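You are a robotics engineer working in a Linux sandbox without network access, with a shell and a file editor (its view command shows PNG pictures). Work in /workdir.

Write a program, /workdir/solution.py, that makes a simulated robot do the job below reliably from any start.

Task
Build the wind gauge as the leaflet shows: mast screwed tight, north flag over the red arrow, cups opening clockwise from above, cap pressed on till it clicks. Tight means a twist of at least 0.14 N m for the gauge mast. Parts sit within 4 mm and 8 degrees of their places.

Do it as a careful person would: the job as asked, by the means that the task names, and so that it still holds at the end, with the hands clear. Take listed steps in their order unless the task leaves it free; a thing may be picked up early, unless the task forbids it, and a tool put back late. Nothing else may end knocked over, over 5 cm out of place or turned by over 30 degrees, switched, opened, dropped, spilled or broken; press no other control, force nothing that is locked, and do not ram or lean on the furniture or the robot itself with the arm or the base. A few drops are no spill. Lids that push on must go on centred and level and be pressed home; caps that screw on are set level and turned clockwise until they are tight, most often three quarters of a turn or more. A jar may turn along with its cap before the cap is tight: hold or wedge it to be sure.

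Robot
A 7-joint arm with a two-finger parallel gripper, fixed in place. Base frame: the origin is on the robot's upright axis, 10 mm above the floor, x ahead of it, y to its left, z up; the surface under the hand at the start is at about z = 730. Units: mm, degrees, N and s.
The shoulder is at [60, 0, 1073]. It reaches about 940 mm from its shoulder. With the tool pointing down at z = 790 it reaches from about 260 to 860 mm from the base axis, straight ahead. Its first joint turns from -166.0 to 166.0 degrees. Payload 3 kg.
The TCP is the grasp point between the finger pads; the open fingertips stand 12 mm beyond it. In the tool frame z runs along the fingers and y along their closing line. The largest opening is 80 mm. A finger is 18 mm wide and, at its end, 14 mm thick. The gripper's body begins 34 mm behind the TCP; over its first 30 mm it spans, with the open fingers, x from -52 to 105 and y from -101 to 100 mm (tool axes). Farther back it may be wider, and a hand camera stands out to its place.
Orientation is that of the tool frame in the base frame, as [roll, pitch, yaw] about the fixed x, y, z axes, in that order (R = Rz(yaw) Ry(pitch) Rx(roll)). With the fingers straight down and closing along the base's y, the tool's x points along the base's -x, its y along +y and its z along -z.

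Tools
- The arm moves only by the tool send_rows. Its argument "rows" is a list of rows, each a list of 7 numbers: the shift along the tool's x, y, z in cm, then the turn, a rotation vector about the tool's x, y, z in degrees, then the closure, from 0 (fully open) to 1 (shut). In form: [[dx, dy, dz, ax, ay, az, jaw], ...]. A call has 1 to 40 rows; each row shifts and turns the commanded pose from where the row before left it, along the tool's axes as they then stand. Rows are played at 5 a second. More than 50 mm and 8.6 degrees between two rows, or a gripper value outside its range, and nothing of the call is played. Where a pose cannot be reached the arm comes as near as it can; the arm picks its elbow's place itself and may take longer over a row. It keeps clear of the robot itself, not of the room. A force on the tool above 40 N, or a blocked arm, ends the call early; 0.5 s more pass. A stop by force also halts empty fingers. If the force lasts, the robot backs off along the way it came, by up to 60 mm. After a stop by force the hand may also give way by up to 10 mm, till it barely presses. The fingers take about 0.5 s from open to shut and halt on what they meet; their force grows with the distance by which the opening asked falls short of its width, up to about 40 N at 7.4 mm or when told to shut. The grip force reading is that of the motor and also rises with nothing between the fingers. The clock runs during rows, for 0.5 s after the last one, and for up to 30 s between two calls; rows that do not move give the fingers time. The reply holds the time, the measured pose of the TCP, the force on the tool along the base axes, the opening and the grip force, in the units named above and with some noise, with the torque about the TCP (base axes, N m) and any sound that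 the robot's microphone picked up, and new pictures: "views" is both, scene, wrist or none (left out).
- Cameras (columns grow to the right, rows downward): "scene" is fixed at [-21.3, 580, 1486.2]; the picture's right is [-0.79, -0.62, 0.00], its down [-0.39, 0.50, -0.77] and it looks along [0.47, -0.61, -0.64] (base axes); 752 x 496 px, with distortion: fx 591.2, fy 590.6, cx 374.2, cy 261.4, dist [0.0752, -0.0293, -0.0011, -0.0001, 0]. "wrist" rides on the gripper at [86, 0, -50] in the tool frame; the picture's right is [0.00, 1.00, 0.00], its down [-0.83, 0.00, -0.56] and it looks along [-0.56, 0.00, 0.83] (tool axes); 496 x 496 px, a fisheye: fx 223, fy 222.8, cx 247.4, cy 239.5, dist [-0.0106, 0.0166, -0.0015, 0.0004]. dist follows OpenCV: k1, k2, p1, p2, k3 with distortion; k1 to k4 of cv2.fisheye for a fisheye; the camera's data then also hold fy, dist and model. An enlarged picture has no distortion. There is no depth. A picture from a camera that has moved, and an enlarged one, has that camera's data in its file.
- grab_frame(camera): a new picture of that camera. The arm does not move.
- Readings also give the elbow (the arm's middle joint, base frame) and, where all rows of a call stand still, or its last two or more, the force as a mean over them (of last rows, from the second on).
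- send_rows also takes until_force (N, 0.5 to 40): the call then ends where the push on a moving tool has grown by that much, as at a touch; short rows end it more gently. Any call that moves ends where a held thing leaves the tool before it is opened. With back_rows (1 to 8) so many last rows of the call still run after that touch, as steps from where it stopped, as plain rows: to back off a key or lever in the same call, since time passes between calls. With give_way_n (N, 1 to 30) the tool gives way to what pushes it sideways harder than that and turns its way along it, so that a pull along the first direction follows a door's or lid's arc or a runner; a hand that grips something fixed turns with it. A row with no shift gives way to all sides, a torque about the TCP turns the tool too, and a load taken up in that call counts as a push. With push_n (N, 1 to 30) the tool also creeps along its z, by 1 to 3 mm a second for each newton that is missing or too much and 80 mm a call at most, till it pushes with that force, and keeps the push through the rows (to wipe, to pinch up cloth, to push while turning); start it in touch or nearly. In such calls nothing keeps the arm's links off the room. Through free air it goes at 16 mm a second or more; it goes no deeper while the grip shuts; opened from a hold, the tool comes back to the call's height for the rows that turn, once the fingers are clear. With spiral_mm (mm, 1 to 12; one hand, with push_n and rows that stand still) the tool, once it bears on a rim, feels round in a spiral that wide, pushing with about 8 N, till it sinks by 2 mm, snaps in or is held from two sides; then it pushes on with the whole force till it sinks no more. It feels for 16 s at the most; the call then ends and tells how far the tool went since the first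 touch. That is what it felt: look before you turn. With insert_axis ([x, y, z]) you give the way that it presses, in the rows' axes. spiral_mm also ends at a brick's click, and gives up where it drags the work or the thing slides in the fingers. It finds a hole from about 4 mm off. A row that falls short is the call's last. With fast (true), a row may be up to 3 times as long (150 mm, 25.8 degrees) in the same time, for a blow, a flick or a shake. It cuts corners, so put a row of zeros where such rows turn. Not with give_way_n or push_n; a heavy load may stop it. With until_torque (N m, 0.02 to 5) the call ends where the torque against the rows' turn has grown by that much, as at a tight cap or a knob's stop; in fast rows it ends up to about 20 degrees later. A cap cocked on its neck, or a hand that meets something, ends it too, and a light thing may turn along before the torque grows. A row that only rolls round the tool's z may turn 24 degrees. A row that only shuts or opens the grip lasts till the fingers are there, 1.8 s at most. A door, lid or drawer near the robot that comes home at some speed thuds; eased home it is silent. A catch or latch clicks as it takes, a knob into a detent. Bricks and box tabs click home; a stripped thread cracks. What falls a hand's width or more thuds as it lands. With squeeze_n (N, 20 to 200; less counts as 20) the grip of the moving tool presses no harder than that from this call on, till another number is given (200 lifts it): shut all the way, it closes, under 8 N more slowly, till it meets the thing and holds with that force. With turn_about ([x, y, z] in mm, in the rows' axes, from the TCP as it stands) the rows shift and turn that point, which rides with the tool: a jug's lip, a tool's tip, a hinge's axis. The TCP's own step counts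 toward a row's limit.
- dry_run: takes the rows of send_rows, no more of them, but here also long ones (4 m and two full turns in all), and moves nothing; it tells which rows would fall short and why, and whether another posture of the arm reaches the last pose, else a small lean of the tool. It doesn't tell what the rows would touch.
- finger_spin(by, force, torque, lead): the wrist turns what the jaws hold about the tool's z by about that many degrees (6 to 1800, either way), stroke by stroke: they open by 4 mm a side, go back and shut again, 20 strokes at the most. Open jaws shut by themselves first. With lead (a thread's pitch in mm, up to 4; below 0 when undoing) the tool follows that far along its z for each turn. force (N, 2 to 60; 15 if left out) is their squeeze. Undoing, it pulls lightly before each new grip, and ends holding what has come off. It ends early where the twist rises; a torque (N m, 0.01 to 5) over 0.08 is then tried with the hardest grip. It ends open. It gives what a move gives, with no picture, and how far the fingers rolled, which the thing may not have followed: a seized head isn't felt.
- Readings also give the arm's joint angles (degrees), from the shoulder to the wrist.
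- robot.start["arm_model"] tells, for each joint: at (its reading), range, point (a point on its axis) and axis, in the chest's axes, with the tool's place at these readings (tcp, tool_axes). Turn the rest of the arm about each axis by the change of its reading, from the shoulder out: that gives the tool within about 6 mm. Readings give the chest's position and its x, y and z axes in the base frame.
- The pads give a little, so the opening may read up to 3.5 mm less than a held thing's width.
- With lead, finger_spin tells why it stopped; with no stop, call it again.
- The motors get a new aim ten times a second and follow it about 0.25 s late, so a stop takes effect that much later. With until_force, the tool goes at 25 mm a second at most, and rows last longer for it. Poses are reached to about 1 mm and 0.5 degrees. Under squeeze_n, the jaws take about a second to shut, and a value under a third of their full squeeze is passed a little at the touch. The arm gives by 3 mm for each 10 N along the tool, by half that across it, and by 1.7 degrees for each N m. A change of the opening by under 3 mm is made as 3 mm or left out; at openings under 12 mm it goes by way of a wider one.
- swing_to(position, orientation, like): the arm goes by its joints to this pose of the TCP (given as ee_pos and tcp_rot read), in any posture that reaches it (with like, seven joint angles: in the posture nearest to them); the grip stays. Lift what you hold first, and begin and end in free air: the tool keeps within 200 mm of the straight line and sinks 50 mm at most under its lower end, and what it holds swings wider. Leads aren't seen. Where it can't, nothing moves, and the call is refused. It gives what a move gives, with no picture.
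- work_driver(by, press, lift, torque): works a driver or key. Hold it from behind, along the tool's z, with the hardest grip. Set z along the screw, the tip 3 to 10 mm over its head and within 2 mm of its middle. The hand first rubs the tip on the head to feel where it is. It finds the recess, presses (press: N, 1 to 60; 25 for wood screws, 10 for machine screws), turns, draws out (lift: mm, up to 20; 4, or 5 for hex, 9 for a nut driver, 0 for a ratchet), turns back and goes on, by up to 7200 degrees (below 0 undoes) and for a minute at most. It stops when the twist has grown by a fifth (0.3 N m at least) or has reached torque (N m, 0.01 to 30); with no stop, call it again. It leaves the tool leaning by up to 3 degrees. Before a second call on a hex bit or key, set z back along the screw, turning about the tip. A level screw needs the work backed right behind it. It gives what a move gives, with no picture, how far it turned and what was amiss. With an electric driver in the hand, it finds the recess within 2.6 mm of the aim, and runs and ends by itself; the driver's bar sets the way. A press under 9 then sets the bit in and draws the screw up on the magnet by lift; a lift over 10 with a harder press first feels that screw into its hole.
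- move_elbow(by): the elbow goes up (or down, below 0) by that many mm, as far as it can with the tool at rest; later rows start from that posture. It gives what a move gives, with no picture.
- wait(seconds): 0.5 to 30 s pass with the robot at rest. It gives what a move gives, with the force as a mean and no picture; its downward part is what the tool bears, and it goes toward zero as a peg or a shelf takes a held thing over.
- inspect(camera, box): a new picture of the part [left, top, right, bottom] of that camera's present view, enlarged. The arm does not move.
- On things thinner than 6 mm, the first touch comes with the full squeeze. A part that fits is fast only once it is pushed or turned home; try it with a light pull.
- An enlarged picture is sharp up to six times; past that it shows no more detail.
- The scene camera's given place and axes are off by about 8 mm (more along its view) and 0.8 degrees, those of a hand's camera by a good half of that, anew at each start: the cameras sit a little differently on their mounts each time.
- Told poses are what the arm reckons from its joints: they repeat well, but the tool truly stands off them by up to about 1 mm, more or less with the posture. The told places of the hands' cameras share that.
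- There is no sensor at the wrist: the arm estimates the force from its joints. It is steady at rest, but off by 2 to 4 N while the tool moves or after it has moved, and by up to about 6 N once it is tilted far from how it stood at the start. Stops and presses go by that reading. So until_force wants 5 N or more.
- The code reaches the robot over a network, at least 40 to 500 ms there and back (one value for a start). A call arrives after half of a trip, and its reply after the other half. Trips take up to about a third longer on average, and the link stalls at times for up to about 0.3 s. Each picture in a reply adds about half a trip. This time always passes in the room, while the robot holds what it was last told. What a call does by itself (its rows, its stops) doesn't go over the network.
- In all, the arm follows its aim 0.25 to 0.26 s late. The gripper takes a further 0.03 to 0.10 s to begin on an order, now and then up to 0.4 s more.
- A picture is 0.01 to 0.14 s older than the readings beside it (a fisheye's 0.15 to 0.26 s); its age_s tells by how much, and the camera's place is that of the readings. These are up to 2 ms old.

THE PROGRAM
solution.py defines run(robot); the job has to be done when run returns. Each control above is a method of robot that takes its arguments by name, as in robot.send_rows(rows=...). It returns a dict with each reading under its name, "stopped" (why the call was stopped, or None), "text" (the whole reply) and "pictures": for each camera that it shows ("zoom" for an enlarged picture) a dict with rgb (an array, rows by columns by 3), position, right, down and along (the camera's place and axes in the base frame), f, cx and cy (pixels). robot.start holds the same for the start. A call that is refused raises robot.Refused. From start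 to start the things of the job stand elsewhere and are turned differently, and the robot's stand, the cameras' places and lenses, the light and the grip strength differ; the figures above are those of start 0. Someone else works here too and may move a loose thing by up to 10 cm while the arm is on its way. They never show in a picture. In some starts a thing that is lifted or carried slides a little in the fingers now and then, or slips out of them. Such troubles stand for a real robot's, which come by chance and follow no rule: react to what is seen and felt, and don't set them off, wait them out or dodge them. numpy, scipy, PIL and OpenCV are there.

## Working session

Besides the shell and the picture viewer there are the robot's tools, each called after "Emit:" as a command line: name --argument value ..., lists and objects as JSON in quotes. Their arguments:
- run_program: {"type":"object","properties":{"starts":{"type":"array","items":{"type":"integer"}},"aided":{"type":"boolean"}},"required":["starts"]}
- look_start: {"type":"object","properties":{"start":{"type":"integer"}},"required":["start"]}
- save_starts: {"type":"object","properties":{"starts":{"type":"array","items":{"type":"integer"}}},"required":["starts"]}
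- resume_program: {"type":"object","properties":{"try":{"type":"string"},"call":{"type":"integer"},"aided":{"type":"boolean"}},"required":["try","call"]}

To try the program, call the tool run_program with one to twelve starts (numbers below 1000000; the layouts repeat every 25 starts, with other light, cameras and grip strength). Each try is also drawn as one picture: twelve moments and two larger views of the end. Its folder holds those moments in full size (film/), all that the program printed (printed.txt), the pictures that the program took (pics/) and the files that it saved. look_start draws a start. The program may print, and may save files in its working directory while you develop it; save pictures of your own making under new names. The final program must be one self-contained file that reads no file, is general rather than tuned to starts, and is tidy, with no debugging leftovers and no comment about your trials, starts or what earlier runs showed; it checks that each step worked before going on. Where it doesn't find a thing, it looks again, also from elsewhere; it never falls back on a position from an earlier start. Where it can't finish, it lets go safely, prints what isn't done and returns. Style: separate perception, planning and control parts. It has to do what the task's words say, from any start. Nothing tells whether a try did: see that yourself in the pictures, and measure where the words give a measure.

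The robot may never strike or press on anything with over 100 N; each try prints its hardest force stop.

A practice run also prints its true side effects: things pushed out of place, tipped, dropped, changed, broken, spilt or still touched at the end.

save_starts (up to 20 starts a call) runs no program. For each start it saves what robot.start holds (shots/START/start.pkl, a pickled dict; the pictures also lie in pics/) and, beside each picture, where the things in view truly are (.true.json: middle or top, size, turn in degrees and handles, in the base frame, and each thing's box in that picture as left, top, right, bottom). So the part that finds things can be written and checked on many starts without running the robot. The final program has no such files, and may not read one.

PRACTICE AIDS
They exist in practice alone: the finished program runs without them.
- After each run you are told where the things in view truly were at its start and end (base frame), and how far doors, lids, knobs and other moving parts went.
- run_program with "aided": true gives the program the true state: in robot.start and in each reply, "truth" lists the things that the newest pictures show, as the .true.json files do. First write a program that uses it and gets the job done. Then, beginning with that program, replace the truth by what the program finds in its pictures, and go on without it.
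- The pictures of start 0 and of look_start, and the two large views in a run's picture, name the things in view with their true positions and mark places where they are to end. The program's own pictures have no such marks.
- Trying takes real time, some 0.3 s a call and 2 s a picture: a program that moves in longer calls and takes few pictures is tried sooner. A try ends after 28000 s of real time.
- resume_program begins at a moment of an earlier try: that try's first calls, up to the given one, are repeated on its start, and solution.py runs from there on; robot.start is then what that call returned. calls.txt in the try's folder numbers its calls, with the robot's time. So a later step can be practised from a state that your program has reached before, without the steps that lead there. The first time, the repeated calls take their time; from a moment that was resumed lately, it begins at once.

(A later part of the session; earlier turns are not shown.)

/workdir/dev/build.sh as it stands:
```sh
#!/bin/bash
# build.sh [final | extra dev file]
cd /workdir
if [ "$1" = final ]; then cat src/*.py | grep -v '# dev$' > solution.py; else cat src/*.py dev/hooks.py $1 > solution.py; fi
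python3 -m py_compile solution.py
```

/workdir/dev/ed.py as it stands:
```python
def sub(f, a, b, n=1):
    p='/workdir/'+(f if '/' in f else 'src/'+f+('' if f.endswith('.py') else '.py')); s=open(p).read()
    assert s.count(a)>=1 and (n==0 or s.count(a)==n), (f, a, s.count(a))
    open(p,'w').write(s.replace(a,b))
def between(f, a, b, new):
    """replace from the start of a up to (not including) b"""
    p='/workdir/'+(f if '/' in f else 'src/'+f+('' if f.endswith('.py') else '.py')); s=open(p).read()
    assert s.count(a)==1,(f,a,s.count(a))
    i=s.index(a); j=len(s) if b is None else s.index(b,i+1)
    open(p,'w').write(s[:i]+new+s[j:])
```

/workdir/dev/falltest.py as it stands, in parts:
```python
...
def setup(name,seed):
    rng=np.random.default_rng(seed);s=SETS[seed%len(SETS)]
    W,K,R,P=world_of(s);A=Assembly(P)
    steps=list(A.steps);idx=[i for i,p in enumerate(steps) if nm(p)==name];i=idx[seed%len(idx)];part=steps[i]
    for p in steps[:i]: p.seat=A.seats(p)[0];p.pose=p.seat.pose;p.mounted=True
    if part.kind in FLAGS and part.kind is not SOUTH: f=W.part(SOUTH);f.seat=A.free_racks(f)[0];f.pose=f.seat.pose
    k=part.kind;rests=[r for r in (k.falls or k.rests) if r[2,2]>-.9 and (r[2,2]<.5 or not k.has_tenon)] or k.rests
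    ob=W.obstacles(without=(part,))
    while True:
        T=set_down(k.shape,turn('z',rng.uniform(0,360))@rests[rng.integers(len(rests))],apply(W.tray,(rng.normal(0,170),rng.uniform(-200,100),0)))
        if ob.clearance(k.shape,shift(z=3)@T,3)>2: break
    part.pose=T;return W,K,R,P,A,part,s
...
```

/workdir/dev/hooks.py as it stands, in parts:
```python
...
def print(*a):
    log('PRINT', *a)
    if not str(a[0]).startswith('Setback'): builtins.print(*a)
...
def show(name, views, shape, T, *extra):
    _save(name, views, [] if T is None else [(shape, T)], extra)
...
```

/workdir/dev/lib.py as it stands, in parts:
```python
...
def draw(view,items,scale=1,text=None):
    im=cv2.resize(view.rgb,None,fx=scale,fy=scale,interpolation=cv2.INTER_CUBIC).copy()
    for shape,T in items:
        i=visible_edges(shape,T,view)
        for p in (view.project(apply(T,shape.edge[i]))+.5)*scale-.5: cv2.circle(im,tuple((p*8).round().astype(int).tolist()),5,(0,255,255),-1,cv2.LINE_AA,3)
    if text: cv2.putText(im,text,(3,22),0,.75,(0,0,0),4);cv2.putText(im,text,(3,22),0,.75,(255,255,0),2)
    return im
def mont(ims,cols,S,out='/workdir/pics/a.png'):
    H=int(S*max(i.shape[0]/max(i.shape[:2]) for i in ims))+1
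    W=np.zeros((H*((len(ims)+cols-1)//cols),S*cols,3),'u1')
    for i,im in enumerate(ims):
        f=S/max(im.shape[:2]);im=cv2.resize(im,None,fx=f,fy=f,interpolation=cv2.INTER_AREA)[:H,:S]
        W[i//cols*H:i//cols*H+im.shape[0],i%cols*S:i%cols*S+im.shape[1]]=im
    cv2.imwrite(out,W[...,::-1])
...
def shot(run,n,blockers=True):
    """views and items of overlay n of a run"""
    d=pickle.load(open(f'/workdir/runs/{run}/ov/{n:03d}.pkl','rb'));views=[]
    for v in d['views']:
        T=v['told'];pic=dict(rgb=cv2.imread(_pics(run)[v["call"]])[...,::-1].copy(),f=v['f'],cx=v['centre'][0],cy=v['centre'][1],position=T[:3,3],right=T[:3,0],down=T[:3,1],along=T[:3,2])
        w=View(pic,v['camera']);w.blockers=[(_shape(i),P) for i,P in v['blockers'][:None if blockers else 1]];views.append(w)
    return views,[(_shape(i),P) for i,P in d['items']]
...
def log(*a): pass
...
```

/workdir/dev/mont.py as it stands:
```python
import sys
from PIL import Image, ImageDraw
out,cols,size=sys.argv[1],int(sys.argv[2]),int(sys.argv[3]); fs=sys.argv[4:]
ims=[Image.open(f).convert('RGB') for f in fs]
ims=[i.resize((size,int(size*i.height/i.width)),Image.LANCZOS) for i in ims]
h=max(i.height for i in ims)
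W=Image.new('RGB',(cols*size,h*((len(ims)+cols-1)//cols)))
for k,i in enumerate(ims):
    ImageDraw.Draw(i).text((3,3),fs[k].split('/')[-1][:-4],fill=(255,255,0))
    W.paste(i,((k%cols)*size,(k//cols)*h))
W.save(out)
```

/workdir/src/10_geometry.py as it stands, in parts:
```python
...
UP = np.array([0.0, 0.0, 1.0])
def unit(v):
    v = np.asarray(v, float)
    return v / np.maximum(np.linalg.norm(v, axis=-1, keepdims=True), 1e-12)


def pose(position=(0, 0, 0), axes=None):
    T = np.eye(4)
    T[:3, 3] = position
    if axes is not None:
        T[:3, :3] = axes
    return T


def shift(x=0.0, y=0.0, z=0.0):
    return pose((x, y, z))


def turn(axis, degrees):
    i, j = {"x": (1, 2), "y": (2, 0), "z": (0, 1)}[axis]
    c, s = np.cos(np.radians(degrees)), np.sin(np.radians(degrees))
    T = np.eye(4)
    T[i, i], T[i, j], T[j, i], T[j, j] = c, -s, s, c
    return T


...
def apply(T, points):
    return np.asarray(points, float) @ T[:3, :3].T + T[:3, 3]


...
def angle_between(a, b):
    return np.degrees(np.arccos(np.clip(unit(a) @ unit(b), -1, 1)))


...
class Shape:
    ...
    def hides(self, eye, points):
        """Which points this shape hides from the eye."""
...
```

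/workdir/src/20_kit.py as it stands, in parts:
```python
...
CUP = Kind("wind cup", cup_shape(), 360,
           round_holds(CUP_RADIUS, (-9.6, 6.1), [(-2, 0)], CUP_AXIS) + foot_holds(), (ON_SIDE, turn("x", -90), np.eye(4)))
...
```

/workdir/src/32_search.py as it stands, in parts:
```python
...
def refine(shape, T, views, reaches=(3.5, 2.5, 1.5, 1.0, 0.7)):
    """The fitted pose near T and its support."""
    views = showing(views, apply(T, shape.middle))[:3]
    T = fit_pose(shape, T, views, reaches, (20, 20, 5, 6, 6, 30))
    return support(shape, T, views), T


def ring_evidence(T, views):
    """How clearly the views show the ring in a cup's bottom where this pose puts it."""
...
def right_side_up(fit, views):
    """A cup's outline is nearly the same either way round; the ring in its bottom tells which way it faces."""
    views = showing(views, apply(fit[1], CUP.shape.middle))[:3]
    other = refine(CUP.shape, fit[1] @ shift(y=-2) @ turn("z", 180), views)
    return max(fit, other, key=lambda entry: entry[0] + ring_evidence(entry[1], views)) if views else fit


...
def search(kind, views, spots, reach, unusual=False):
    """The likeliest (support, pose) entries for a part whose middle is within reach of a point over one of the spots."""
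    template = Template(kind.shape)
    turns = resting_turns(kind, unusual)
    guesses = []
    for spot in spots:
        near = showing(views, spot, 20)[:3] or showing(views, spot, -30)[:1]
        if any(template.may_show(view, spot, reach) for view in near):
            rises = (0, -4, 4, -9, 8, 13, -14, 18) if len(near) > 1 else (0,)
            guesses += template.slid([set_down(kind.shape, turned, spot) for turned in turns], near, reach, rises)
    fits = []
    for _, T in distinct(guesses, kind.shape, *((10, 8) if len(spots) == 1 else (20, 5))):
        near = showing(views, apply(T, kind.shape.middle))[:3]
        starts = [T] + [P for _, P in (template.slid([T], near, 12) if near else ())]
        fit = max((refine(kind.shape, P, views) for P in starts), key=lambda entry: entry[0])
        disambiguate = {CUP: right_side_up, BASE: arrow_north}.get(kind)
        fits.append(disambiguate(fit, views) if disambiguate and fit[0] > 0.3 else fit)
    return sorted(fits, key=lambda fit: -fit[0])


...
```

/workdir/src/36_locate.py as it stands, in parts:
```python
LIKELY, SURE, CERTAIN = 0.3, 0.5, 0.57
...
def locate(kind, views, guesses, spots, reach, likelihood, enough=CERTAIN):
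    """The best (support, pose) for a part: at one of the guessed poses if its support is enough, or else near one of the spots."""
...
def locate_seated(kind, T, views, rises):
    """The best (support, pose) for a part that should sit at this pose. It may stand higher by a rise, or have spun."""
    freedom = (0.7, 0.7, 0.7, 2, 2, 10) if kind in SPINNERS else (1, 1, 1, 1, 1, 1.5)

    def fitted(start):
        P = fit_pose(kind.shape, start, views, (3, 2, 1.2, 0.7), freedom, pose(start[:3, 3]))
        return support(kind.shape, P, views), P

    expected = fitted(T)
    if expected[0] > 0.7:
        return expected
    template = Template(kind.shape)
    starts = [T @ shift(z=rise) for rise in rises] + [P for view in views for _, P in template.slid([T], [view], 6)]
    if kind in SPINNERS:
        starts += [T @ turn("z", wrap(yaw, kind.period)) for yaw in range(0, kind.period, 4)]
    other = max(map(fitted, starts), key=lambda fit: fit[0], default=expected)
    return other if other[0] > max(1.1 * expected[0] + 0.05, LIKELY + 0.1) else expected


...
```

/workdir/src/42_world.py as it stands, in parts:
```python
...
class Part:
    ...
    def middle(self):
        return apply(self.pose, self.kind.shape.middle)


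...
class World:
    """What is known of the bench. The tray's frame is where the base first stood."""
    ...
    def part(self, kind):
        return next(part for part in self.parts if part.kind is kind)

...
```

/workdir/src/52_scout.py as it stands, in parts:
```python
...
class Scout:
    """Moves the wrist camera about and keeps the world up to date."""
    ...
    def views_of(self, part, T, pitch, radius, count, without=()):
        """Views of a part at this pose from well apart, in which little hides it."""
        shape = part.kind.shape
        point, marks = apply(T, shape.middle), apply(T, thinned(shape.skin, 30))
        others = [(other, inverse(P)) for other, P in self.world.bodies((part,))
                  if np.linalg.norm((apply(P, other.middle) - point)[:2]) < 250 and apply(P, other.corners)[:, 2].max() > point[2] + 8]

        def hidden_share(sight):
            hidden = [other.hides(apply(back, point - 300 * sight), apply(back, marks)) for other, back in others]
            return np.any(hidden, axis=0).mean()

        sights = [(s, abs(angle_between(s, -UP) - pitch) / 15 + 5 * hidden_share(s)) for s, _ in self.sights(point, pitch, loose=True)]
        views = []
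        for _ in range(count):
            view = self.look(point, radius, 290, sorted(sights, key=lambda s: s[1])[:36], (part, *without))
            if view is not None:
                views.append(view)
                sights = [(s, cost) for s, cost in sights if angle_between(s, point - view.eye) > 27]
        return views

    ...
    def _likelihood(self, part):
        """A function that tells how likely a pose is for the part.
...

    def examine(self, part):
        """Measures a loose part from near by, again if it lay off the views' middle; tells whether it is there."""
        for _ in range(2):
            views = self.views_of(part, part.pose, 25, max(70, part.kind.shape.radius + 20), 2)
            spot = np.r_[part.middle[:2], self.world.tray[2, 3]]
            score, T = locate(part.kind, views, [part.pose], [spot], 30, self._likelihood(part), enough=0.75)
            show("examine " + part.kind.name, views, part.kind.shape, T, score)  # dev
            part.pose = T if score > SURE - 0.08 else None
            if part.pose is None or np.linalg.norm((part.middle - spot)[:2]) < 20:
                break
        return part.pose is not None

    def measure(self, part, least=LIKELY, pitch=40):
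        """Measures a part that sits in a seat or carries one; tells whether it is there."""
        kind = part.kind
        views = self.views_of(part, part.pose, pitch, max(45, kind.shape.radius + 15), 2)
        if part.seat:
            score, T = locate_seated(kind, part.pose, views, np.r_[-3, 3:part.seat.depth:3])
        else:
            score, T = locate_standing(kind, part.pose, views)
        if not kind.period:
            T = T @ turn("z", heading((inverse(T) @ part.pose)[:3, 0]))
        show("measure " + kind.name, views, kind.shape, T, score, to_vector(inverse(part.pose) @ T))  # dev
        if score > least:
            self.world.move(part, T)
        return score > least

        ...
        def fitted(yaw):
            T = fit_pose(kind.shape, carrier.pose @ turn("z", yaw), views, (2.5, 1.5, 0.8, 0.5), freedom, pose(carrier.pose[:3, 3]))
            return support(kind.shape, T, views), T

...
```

View /workdir/pics/a.png

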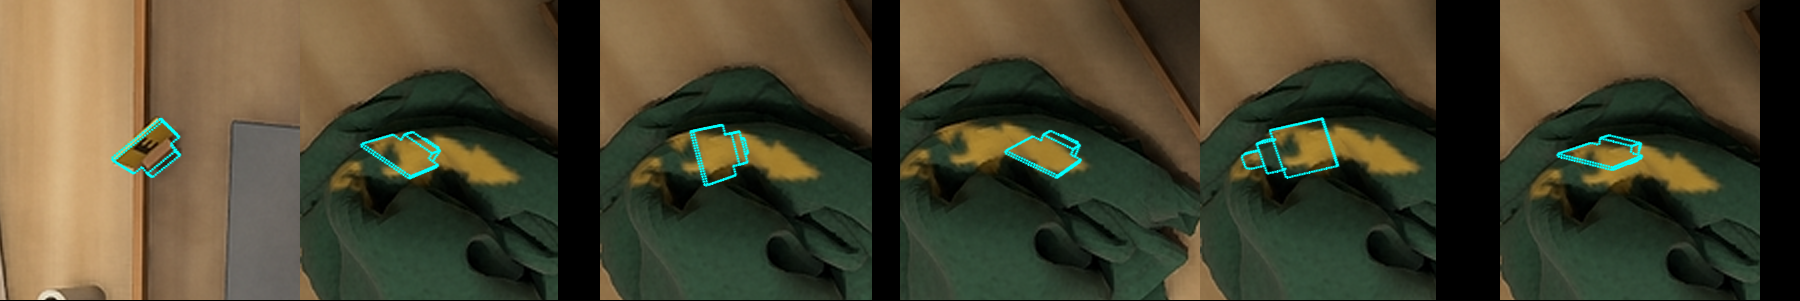

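```bash
cd /workdir && sed -i 's/((10, 8) if len(spots) == 1 else (20, 5))/((10, 8) if len(spots) == 1 else (40, 5))/' src/32_search.py && python3 dev/surveytest.py 026_start33; tail -n 4 /tmp/survey.txt; cat /tmp/exam.txt
```

```text
026_start33 [] doubt [] 166s
027_start66 [] doubt [] 126s
027_start68 [] doubt [] 108s
027_start69 [] doubt [] 136s
027_start70 [] doubt [] 183scat: /tmp/exam.txt: No such file or directory
```

```bash
cd /workdir && timeout 560 python3 dev/falltest.py nor,eas,sou,wes 0-3; cat /tmp/exam.txt
```

```text
ok  nor/0 L0 [ 109 -195]: h1 c1 -4>-4, 1s
ok  nor/1 L2 [56 85]: h1 c2 -14>-14, 1s
ok  nor/2 L3 [-94 -31]: h1 c1 -4>-4, 1s
ok  eas/0 L0 [ 109 -195]: h1 c1 -4>-4, 1s
ok  eas/1 L2 [56 85]: h1 c2 -14>-14, 1s
ok  eas/2 L3 [-94 -31]: h1 c1 -4>-4, 1s
ok  sou/0 L0 [ 109 -195]: h1 c1 -4>-4, 1s
ok  sou/1 L2 [56 85]: h1 c3 -14>-14, 1s
ok  wes/0 L0 [ 109 -195]: h1 c1 -4>-4, 1s
ok  sou/2 L3 [-94 -31]: h1 c2 +54>+54, 2s
ok  wes/1 L2 [56 85]: h1 c3 -14>-14, 1s
ok  wes/2 L3 [-94 -31]: h1 c1 -4>-4, 1scat: /tmp/exam.txt: No such file or directory
```

```bash
cd /workdir && sed -i 's/(r\[2,2\]<.5 or not k.has_tenon)/(r[2,2]<.6 or not k.has_tenon)/' dev/falltest.py; timeout 560 python3 dev/falltest.py nor,eas,sou,wes 0-4; cat /tmp/exam.txt
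```

```text
ok  nor/0 L0 [ -22 -188]: h1 c1 +4>+65, 0s
ok  nor/1 L2 [ 140 -157]: h1 c1 +0>-59, 0s
ok  nor/2 L3 [-89  44]: h1 c4 +9>+70, 0s
ok  nor/3 L7 [-434   40]: h1 c1 -9>-70, 0s
ok  eas/0 L0 [ -22 -188]: h1 c2 +45>-14, 0s
ok  eas/1 L2 [ 140 -157]: h1 c2 +29>-29, 0s
ok  eas/2 L3 [-89  44]: holder h1 c7 -4>+54, h1 c1 -4>-4, 1s
ok  sou/0 L0 [ -22 -188]: h1 c2 +4>+65, 0s
ok  sou/1 L2 [ 140 -157]: h1 c1 +0>+59, 1s
ok  eas/3 L7 [-434   40]: cross h1 c4 +9>+70, h1 c1 -4>-4, 2s
ok  sou/2 L3 [-89  44]: h1 c4 -4>+54, 0s
ok  sou/3 L7 [-434   40]: h1 c1 +9>+70, 0s
ok  wes/0 L0 [ -22 -188]: h1 c2 -14>+45, 0s
ok  wes/1 L2 [ 140 -157]: h1 c3 +50>-9, 1s
ok  wes/2 L3 [-89  44]: cross h1 c7 -4>+54, h1 c1 -4>-4, 2s
ok  wes/3 L7 [-434   40]: cross h1 c4 +9>+70, h1 c1 -4>-4, 2scat: /tmp/exam.txt: No such file or directory
```

```bash
cd /workdir && tail -n 2 /tmp/survey.txt; for i in $(seq 56); do pgrep -f "python3.* dev/(examtest|surveytest)" >/dev/null || break; sleep 10; done; cat /tmp/exam.txt; ps aux --sort=-%cpu | head -4 | cut -c60-200; dev/build.sh
```

```text
027_start69 [] doubt [] 136s
027_start70 [] doubt [] 183s
027_start52 71 north flag 0.31 0.83 [ 8.4 12.4] 2s 0.8 0.7
027_start52 75 north flag 0.68 0.83 [0.7 5.4] 1s 0.6 0.5
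027_start52 98 north flag 0.33 0.83 [3.9 9.8] 1s 0.6 0.5
027_start52 100 north flag 0.32 0.78 [16.4 80.4] 4s 0.9 0.5
027_start57 114 east flag 0.32 0.48 [23.2 60. ] 1s 1.0 0.5
027_start61 135 wind cup 0.55 0.57 [ 2.7 14.1] 7s 1.0 0.9
027_start66 154 wind cup 0.68 0.69 [ 5.4 27.8] 7s -0.0 -0.0
027_start69 155 south flag 0.31 0.13 [44.1 88.3] 2s 1.0 0.1
78 6.829509249100318
 TIME COMMAND
 4:18 [kdamond.0]
 5:23 /process_api --firecracker-init --addr 0.0.0.0:2024 --max-ws-buffer-size 32768 --block-local-connections --log-vsock-port 5002 --contro
```

```bash
cd /workdir && grep -n "73\|Error" /tmp/survey.txt; cat > /tmp/t2.py <<'E'
exec(open('/workdir/dev/lib.py').read())
ims=[]
for run,n in (('027_start61',135),('027_start66',154)):
    views,items=shot(run,n);kind=CUP;T=items[0][1];W=World(shot(run,1)[1][0][1])
    sc=Scout.__new__(Scout);sc.world=W;sc.mistaken=[]
    spot=np.r_[apply(T,kind.shape.middle)[:2],W.tray[2,3]]
    s,P=locate(kind,views,[T],[spot],30,sc._likelihood(W.part(kind)),0.8)
    for Q in (T,P):
        for v in views: ims.append(draw(v,[(kind.shape,Q)],1))
mont(ims,4,440)
E
python3 /tmp/t2.py; grep -a -A8 "#135 " runs/027_start61/log.txt | cut -c1-130;  grep -a -A8 "#154 " runs/027_start66/log.txt | cut -c1-130
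```

```text
24:027_start73 [] doubt [] 166s
912 2601 #135 examine wind cup 0.55
912 2603 PLAN wind cup -> three-armed rotor h5 c1.0 +21>-15 tcp[-0.8 -1.8 40.9]
918 2613 #136 measure three-armed rotor 0.94 [0.2 -0.4 0.5 -0.4 0 -0]
923 2618 #137 hover wind cup 0.44 [0.1 0.1 -0 -0.1 -0 -0.4]
926 2622 shut 56.30 58.00 [0.2 -1 -0.3 0.3 0.6 -0.1]
929 2637 #138 held wind cup 0.49 [-0.2 0.1 -1.3 -0.1 1.7 2.2] 56.30
935 2664 #139 held wind cup 0.56 [-0.4 0.2 0.5 -3.2 -2 -0.1] 56.00
936 2669 #140 carrier three-armed rotor 0.79 [-0.4 0.1 -0 0.1 0.1 -0]
939 2672 align [0.2 0.3 3] 0.39 [-1.9 0 -1.2]
1054 3343 #154 examine wind cup 0.68
1060 3396 #155 examine wind cup 0.67
1060 3400 PLAN wind cup -> three-armed rotor h7 c2.4 +35>-58 tcp[0.4 6.7 39.5]
1066 3413 #156 measure three-armed rotor 0.90 [-0.2 -0 -0 -0 -0.1 0]
1071 3418 #157 hover wind cup 0.66 [0.5 -0 -0.1 0 0 -0]
1074 3426 shut 55.90 58.00 [-0.6 0 0.6 -0 0.1 0]
1077 3445 #158 held wind cup 0.67 [-0 -0 -0 -0 -0.1 0] 55.90
1084 3479 #159 held wind cup 0.71 [0.1 0.1 -0.5 -0.3 -2.2 -0.2] 55.90
1085 3483 #160 carrier three-armed rotor 0.85 [-0.1 0.2 0.1 -0.4 0.1 0.2]
```

View /workdir/pics/a.png

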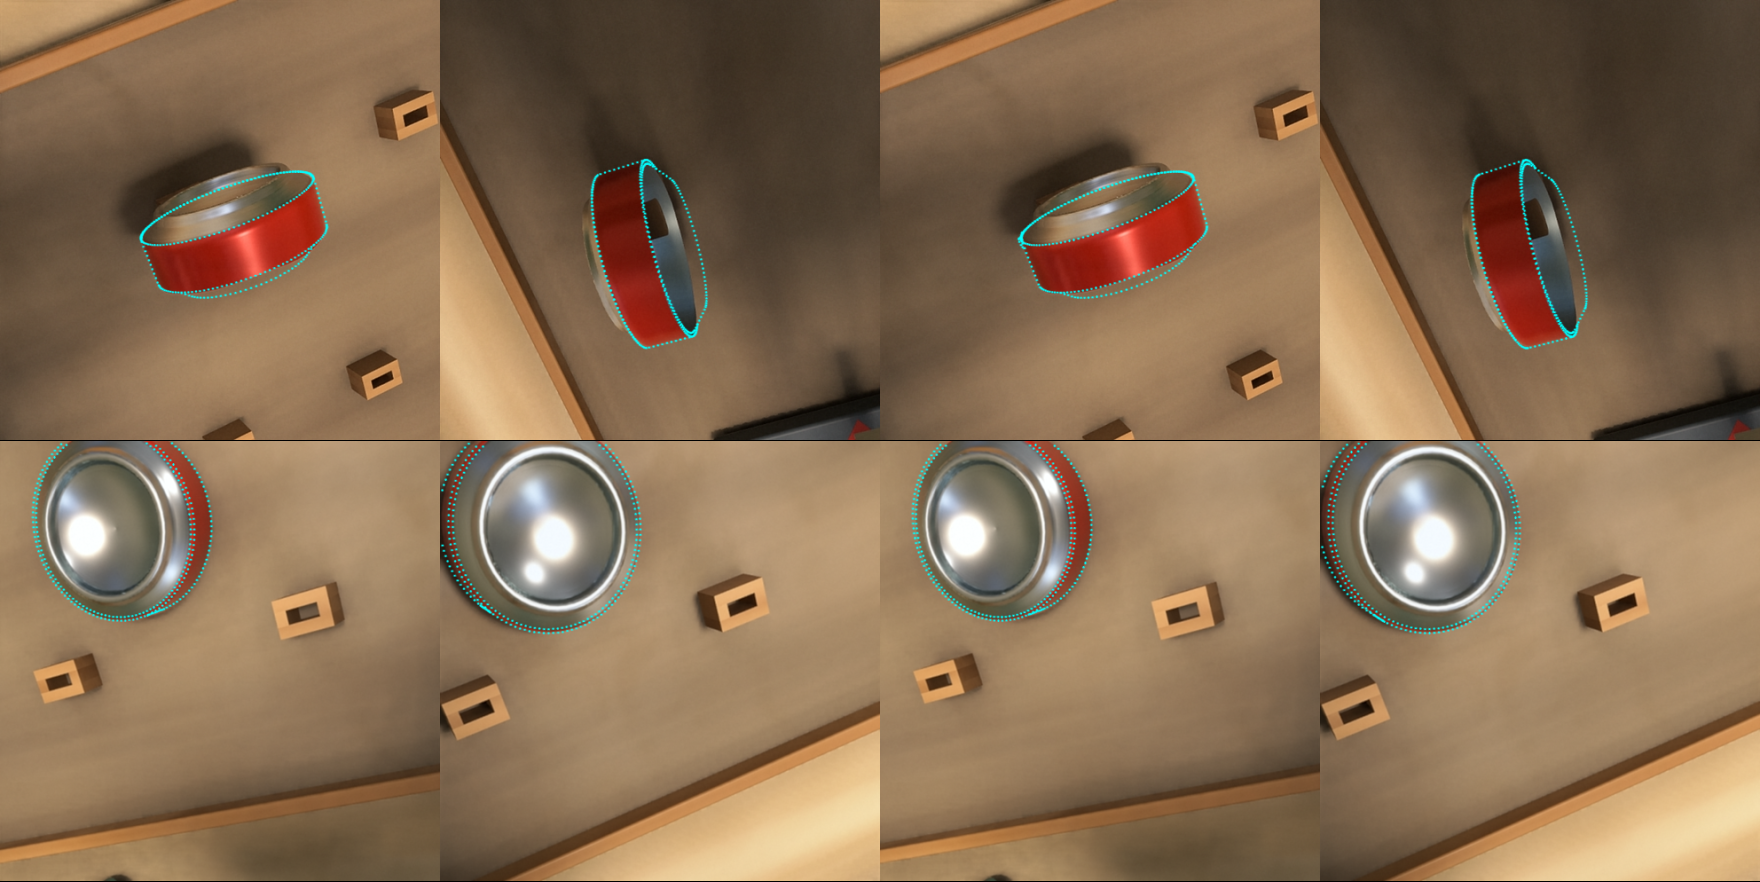

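```bash
cd /workdir && grep -a "cup" runs/027_start61/log.txt | cut -c1-130 | tail -n 42; ls runs/027_start61/film | tail -n 4; grep -n -i "cup" src/20_kit.py
```

```text
935 2664 #139 held wind cup 0.56 [-0.4 0.2 0.5 -3.2 -2 -0.1] 56.00
943 2698 #141 held wind cup 0.55 [-0 -0.1 0 -0 0 -0] 56.00
950 2727 #143 held wind cup 0.59 [0.6 -0 0.3 -0.5 0.8 0.6] 56.00
957 2758 #145 held wind cup 0.60 [-0 -0 -0.2 0 0.1 -0] 56.00
974 2792 #148 measure wind cup 0.02 [0 0.4 -0 -0.3 0 -0.5]
980 2802 #149 measure wind cup 0.12 [0.1 0.5 -0.1 -0.3 0.1 -0.3]
986 2849 #150 examine wind cup 0.30
989 2885 stock wind cup 0.76 [577 336 752 -62 80 -80]
996 2942 #152 examine wind cup 0.72
996 2946 PLAN wind cup -> three-armed rotor h8 c1.8 +35>-60 tcp[0.9 -4.5 39.5]
1009 3029 #154 examine wind cup 0.70
1009 3038 PLAN wind cup -> three-armed rotor h7 c2.0 -25>+65 tcp[0.3 -6.7 39.2]
1021 3058 #156 hover wind cup 0.63 [-0.5 0.1 0.1 -0 0.5 -0.1]
1027 3079 #157 held wind cup 0.38 [0.1 0 0.2 -0.1 0.1 0] 56.30
1033 3116 #158 held wind cup 0.60 [-0 0.1 0 -0.1 0.2 0] 56.30
1039 3156 #160 held wind cup 0.58 [0.2 -0 0.2 -0 -0 -0] 56.30
1057 3196 #163 measure wind cup 0.69 [0.2 0 0.2 0.1 0.2 -0.3]
1057 3196 MOUNTED wind cup True [0.2 0.2 0.4]
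1124 3289 #174 measure wind cup 0.69 [0 0.1 0.3 0 0.1 -0.2]
1124 3289 FINAL wind cup True [0.3 0.5 0.6]
1130 3331 #175 examine wind cup 0.75
1130 3334 PLAN wind cup -> three-armed rotor h9 c1.7 -20>+74 tcp[0.6 5.3 38.6]
1141 3352 #177 hover wind cup 0.55 [-0.1 0 -0.1 -0 -0.3 0]
1147 3376 #178 held wind cup 0.72 [0.5 -0.2 -0.8 -0.2 0.9 0.4] 55.70
1153 3405 #179 held wind cup 0.72 [-0.1 0.1 -0 0.1 -0.1 -0] 55.70
1160 3439 #181 held wind cup 0.74 [-0.1 0.1 -0.1 -0 -0.1 0] 55.70
1177 3469 #184 measure wind cup 0.72 [0 -0.2 -0.1 0.2 0 -0.1]
1177 3469 MOUNTED wind cup True [0.3 -0.1 0.2]
1183 3515 #185 examine wind cup 0.65
1183 3519 PLAN wind cup -> three-armed rotor h8 c1.5 -10>+81 tcp[0.3 4.3 38.5]
1194 3537 #187 hover wind cup 0.63 [0.1 0 -0.1 0.1 0 -0]
1200 3558 #188 held wind cup 0.65 [-0.1 0 -0.2 0.1 -0 -0] 57.70
1206 3583 #189 held wind cup 0.65 [0.1 0 0.3 0 0.3 0] 57.70
1213 3629 #191 held wind cup 0.71 [0.2 0 -0.7 0 -1.4 -0.2] 57.70
1231 3665 #194 measure wind cup 0.74 [0.2 0.4 0 -0.1 0.1 -0.2]
1231 3666 MOUNTED wind cup True [0.5 0 0.3]
1371 3886 #215 measure wind cup 0.61 [-0.4 0.2 0.3 0.3 -0.2 0.7]
1371 3886 FINAL wind cup True [0.3 0.8 0.5]
1377 3894 #216 measure wind cup 0.31 [0 1.5 0.8 -0.8 0 -0.3]
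1377 3894 FINAL wind cup True [1.3 0.7 0.7]
1383 3903 #217 measure wind cup 0.68 [-0.2 0 -0.2 0.7 -0.1 0.7]
1383 3903 FINAL wind cup True [0.4 -0.2 0.8]
08_1466s.png
09_1715s.png
10_2109s.png
11_2489s.png
13:CUP_RADIUS, CUP_CENTRE = 29.0, 38.0
21:CUP_AXIS = shift(z=CUP_CENTRE) @ turn("x", -90)
74:def cup_shape():
75:    """The cup opens toward -y."""
76:    return footed_shape([lathe([(CUP_RADIUS, -9.6), (CUP_RADIUS, 6.1)], "red", 40).moved(CUP_AXIS),
77:                         lathe([(CUP_RADIUS - 1.2, 6.1), (21.5, 11.6)], "steel", 40).moved(CUP_AXIS),
78:                         lathe([(CUP_RADIUS - 0.3, -9.7), (CUP_RADIUS - 0.3, -9.0)], "steel", 40).moved(CUP_AXIS)])
184:CUP = Kind("wind cup", cup_shape(), 360,
185:           round_holds(CUP_RADIUS, (-9.6, 6.1), [(-2, 0)], CUP_AXIS) + foot_holds(), (ON_SIDE, turn("x", -90), np.eye(4)))
187:KINDS = [CROSS, BOOM, ROTOR, MAST, TAIL, POINTER, CUP, CUP, CUP, *FLAGS, SLEEVE, CAP, BEARING]
```

```bash
cd /workdir && python3 dev/mont.py pics/a.png 4 420 runs/027_start61/ov/{215,216,217,145}_?.jpg
```

```text
(no output)
```

View /workdir/pics/a.png

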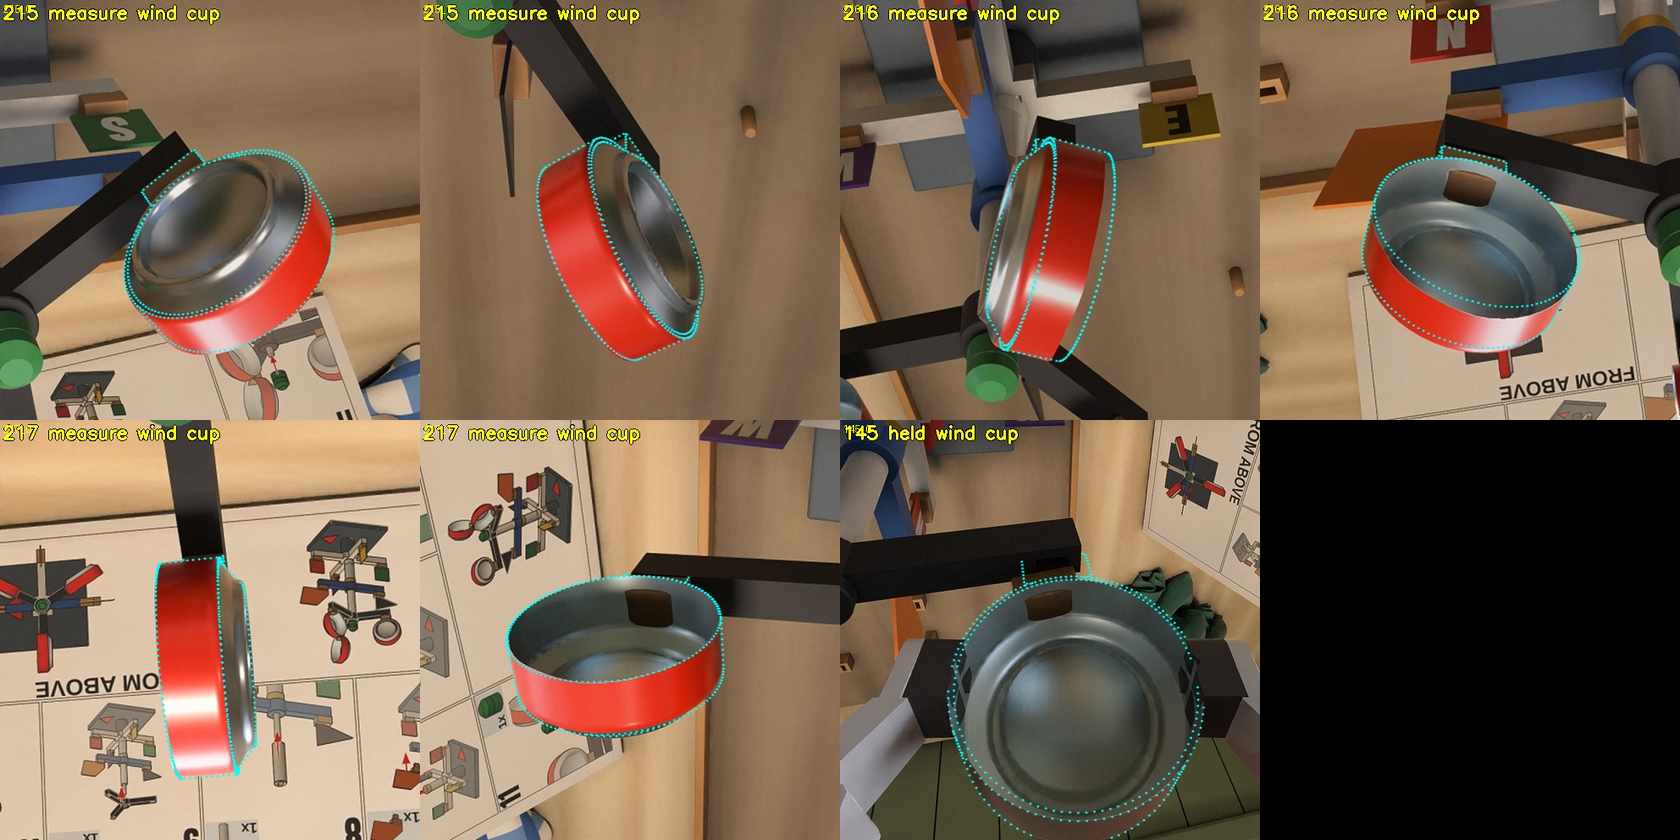

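```bash
cd /workdir && cat > dev/fliptest.py <<'E'
exec(open('/workdir/dev/lib.py').read())
from multiprocessing import Pool
import re
def one(c):
    run,n,what,old=c;views,items=shot(run,n)
    if not items: return None
    T=items[0][1];a=refine(CUP.shape,T,views);o=[]
    for dy in (-2,-3.5):
        b=refine(CUP.shape,a[1]@shift(y=dy)@turn('z',180),views);o+=[a[0]-b[0],ring_evidence(a[1],views)-ring_evidence(b[1],views)]
    return run,n,what,old,a[0],np.array(o),np.array([unit(v.eye-T[:3,3])@T[:3,1] for v in views])
cs=[]
for r in sys.argv[1:]:
    for d in sorted(glob.glob(f'/workdir/runs/{r}_start*')):
        for l in open(d+'/log.txt'):
            m=re.match(r'(\d+) \d+ #(\d+) (examine|measure) wind cup ([\d.]+)',l.strip())
            if m and 0.3<float(m[4]): cs.append((os.path.basename(d),int(m[2]),m[3],float(m[4])))
res=[r for r in Pool(2).map(one,cs,1) if r]
for w in ('examine','measure'):
    rs=sorted([r for r in res if r[2]==w],key=lambda r:r[5][:2].sum());print(w,len(rs),np.percentile([r[5][:2].sum() for r in rs],[5,25,50]))
    for r in rs[:12]: print(r[0],r[1],r[3],'%.2f'%r[4],r[5],r[6])
E
timeout 570 python3 dev/fliptest.py 026 027
```

```text
examine 105 [0.17 0.35 0.42]
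026_start33 4 0.75 0.15 [-0.61  0.07 -0.    0.06] [-0.9  -0.86]
026_start33 141 0.74 0.16 [-0.17 -0.02 -0.18 -0.02] [0.89 0.93]
026_start33 161 0.87 0.21 [-0.01 -0.01 -0.01 -0.02] [0.92 0.92]
027_start61 135 0.55 0.55 [0.07 0.   0.07 0.  ] [-0.22  0.18]
026_start33 143 0.46 0.49 [ 0.17 -0.02  0.18 -0.02] [-0.84 -0.91]
026_start39 161 0.59 0.59 [-0.01  0.17 -0.03  0.17] [0.89 0.89]
026_start29 9 0.59 0.59 [-0.04  0.23 -0.04  0.23] [0.9  0.93]
026_start25 19 0.66 0.66 [0.03 0.22 0.04 0.22] [0.94 0.9 ]
026_start33 177 0.63 0.64 [0.   0.26 0.01 0.26] [0.94 0.9 ]
026_start25 191 0.63 0.63 [0.22 0.05 0.22 0.05] [-0.69 -0.79]
027_start61 185 0.65 0.64 [0.02 0.26 0.02 0.26] [0.88 0.93]
026_start42 183 0.55 0.58 [-0.05  0.35 -0.05  0.35] [0.92 0.95]
measure 139 [0.06 0.16 0.2 ]
027_start66 186 0.66 0.68 [ 0.22 -0.21  0.08  0.  ] [0.26 0.54]
027_start68 196 0.63 0.64 [ 0.2  -0.17  0.12  0.  ] [0.26 0.54]
026_start49 174 0.64 0.66 [0.04 0.   0.04 0.  ] [0.54 0.45]
026_start49 197 0.64 0.67 [0.04 0.   0.04 0.  ] [0.54 0.46]
026_start39 221 0.56 0.55 [0.05 0.   0.05 0.  ] [0.5 0.5]
027_start73 178 0.66 0.66 [0.05 0.   0.03 0.  ] [0.54 0.53]
027_start68 219 0.64 0.65 [0.06 0.   0.07 0.  ] [0.54 0.46]
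026_start38 313 0.63 0.64 [ 0.22 -0.16  0.11  0.  ] [0.25 0.55]
026_start39 198 0.58 0.57 [0.06 0.   0.06 0.  ] [0.5 0.5]
026_start30 148 0.69 0.70 [0.06 0.   0.05 0.  ] [0.51 0.48]
026_start42 166 0.56 0.57 [0.07 0.   0.07 0.  ] [0.51 0.45]
026_start30 196 0.68 0.69 [0.07 0.   0.06 0.  ] [0.5 0.5]
```

```bash
cd /workdir && cat > /tmp/e.py <<'E'
exec(open('/workdir/dev/ed.py').read())
sub('52_scout','''        """Views of a part at this pose from well apart, in which little hides it."""''','''        """Views of a part at this pose from well apart, in which little hides it. A cup has to show which way it faces."""''')
sub('52_scout','''        def hidden_share(sight):
            hidden = [other.hides(apply(back, point - 300 * sight), apply(back, marks)) for other, back in others]
            return np.any(hidden, axis=0).mean()

        sights = [(s, abs(angle_between(s, -UP) - pitch) / 15 + 5 * hidden_share(s)) for s, _ in self.sights(point, pitch, loose=True)]
''','''        def drawback(sight):
            hidden = [other.hides(apply(back, point - 300 * sight), apply(back, marks)) for other, back in others]
            is_edge_on = part.kind is CUP and abs(sight @ T[:3, 1]) < 0.62
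            return abs(angle_between(sight, -UP) - pitch) / 15 + 5 * np.any(hidden, axis=0).mean() + 2.2 * is_edge_on

        sights = [(s, drawback(s)) for s, _ in self.sights(point, pitch, loose=True)]
''')
between('52_scout','''    def examine(self, part):''','''    def measure(self, part''','''    def examine(self, part):
        """Measures a loose part from near by, again if the views were chosen for another pose; tells whether it is there."""
        for _ in range(2):
            views = self.views_of(part, part.pose, 25, max(70, part.kind.shape.radius + 20), 2)
            spot, flatness = np.r_[part.middle[:2], self.world.tray[2, 3]], abs(part.pose[2, 1])
            score, T = locate(part.kind, views, [part.pose], [spot], 30, self._likelihood(part), enough=0.75)
            show("examine " + part.kind.name, views, part.kind.shape, T, score)  # dev
            part.pose = T if score > SURE - 0.08 else None
            if part.pose is None or np.linalg.norm((part.middle - spot)[:2]) < 20 and abs(T[2, 1]) > flatness - 0.3:
                break
        return part.pose is not None

''')
sub('36_locate','''    """The best (support, pose) for a part that should sit at this pose. It may stand higher by a rise, or have spun."""''',
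'''    """The best (support, pose) for a part that should sit at this pose. It may stand higher by a rise, or be turned."""''')
sub('36_locate','''    expected = fitted(T)
    if expected[0] > 0.7:''','''    if kind is CUP:
        free = right_side_up(refine(kind.shape, T, views), views)
        if free[1][:3, 1] @ T[:3, 1] < 0:
            return free
    expected = fitted(T)
    if expected[0] > 0.7:''')
E
python3 /tmp/e.py; dev/build.sh; sed -n '/def examine/,/def measure_carrier/p' src/52_scout.py | head -20; cp -r src old/src_028
```

```text
    def examine(self, part):
        """Measures a loose part from near by, again if the views were chosen for another pose; tells whether it is there."""
        for _ in range(2):
            views = self.views_of(part, part.pose, 25, max(70, part.kind.shape.radius + 20), 2)
            spot, flatness = np.r_[part.middle[:2], self.world.tray[2, 3]], abs(part.pose[2, 1])
            score, T = locate(part.kind, views, [part.pose], [spot], 30, self._likelihood(part), enough=0.75)
            show("examine " + part.kind.name, views, part.kind.shape, T, score)  # dev
            part.pose = T if score > SURE - 0.08 else None
            if part.pose is None or np.linalg.norm((part.middle - spot)[:2]) < 20 and abs(T[2, 1]) > flatness - 0.3:
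                break
        return part.pose is not None

    def measure(self, part, least=LIKELY, pitch=40):
        """Measures a part that sits in a seat or carries one; tells whether it is there."""
        kind = part.kind
        views = self.views_of(part, part.pose, pitch, max(45, kind.shape.radius + 15), 2)
        if part.seat:
            score, T = locate_seated(kind, part.pose, views, np.r_[-3, 3:part.seat.depth:3])
        else:
            score, T = locate_standing(kind, part.pose, views)
```

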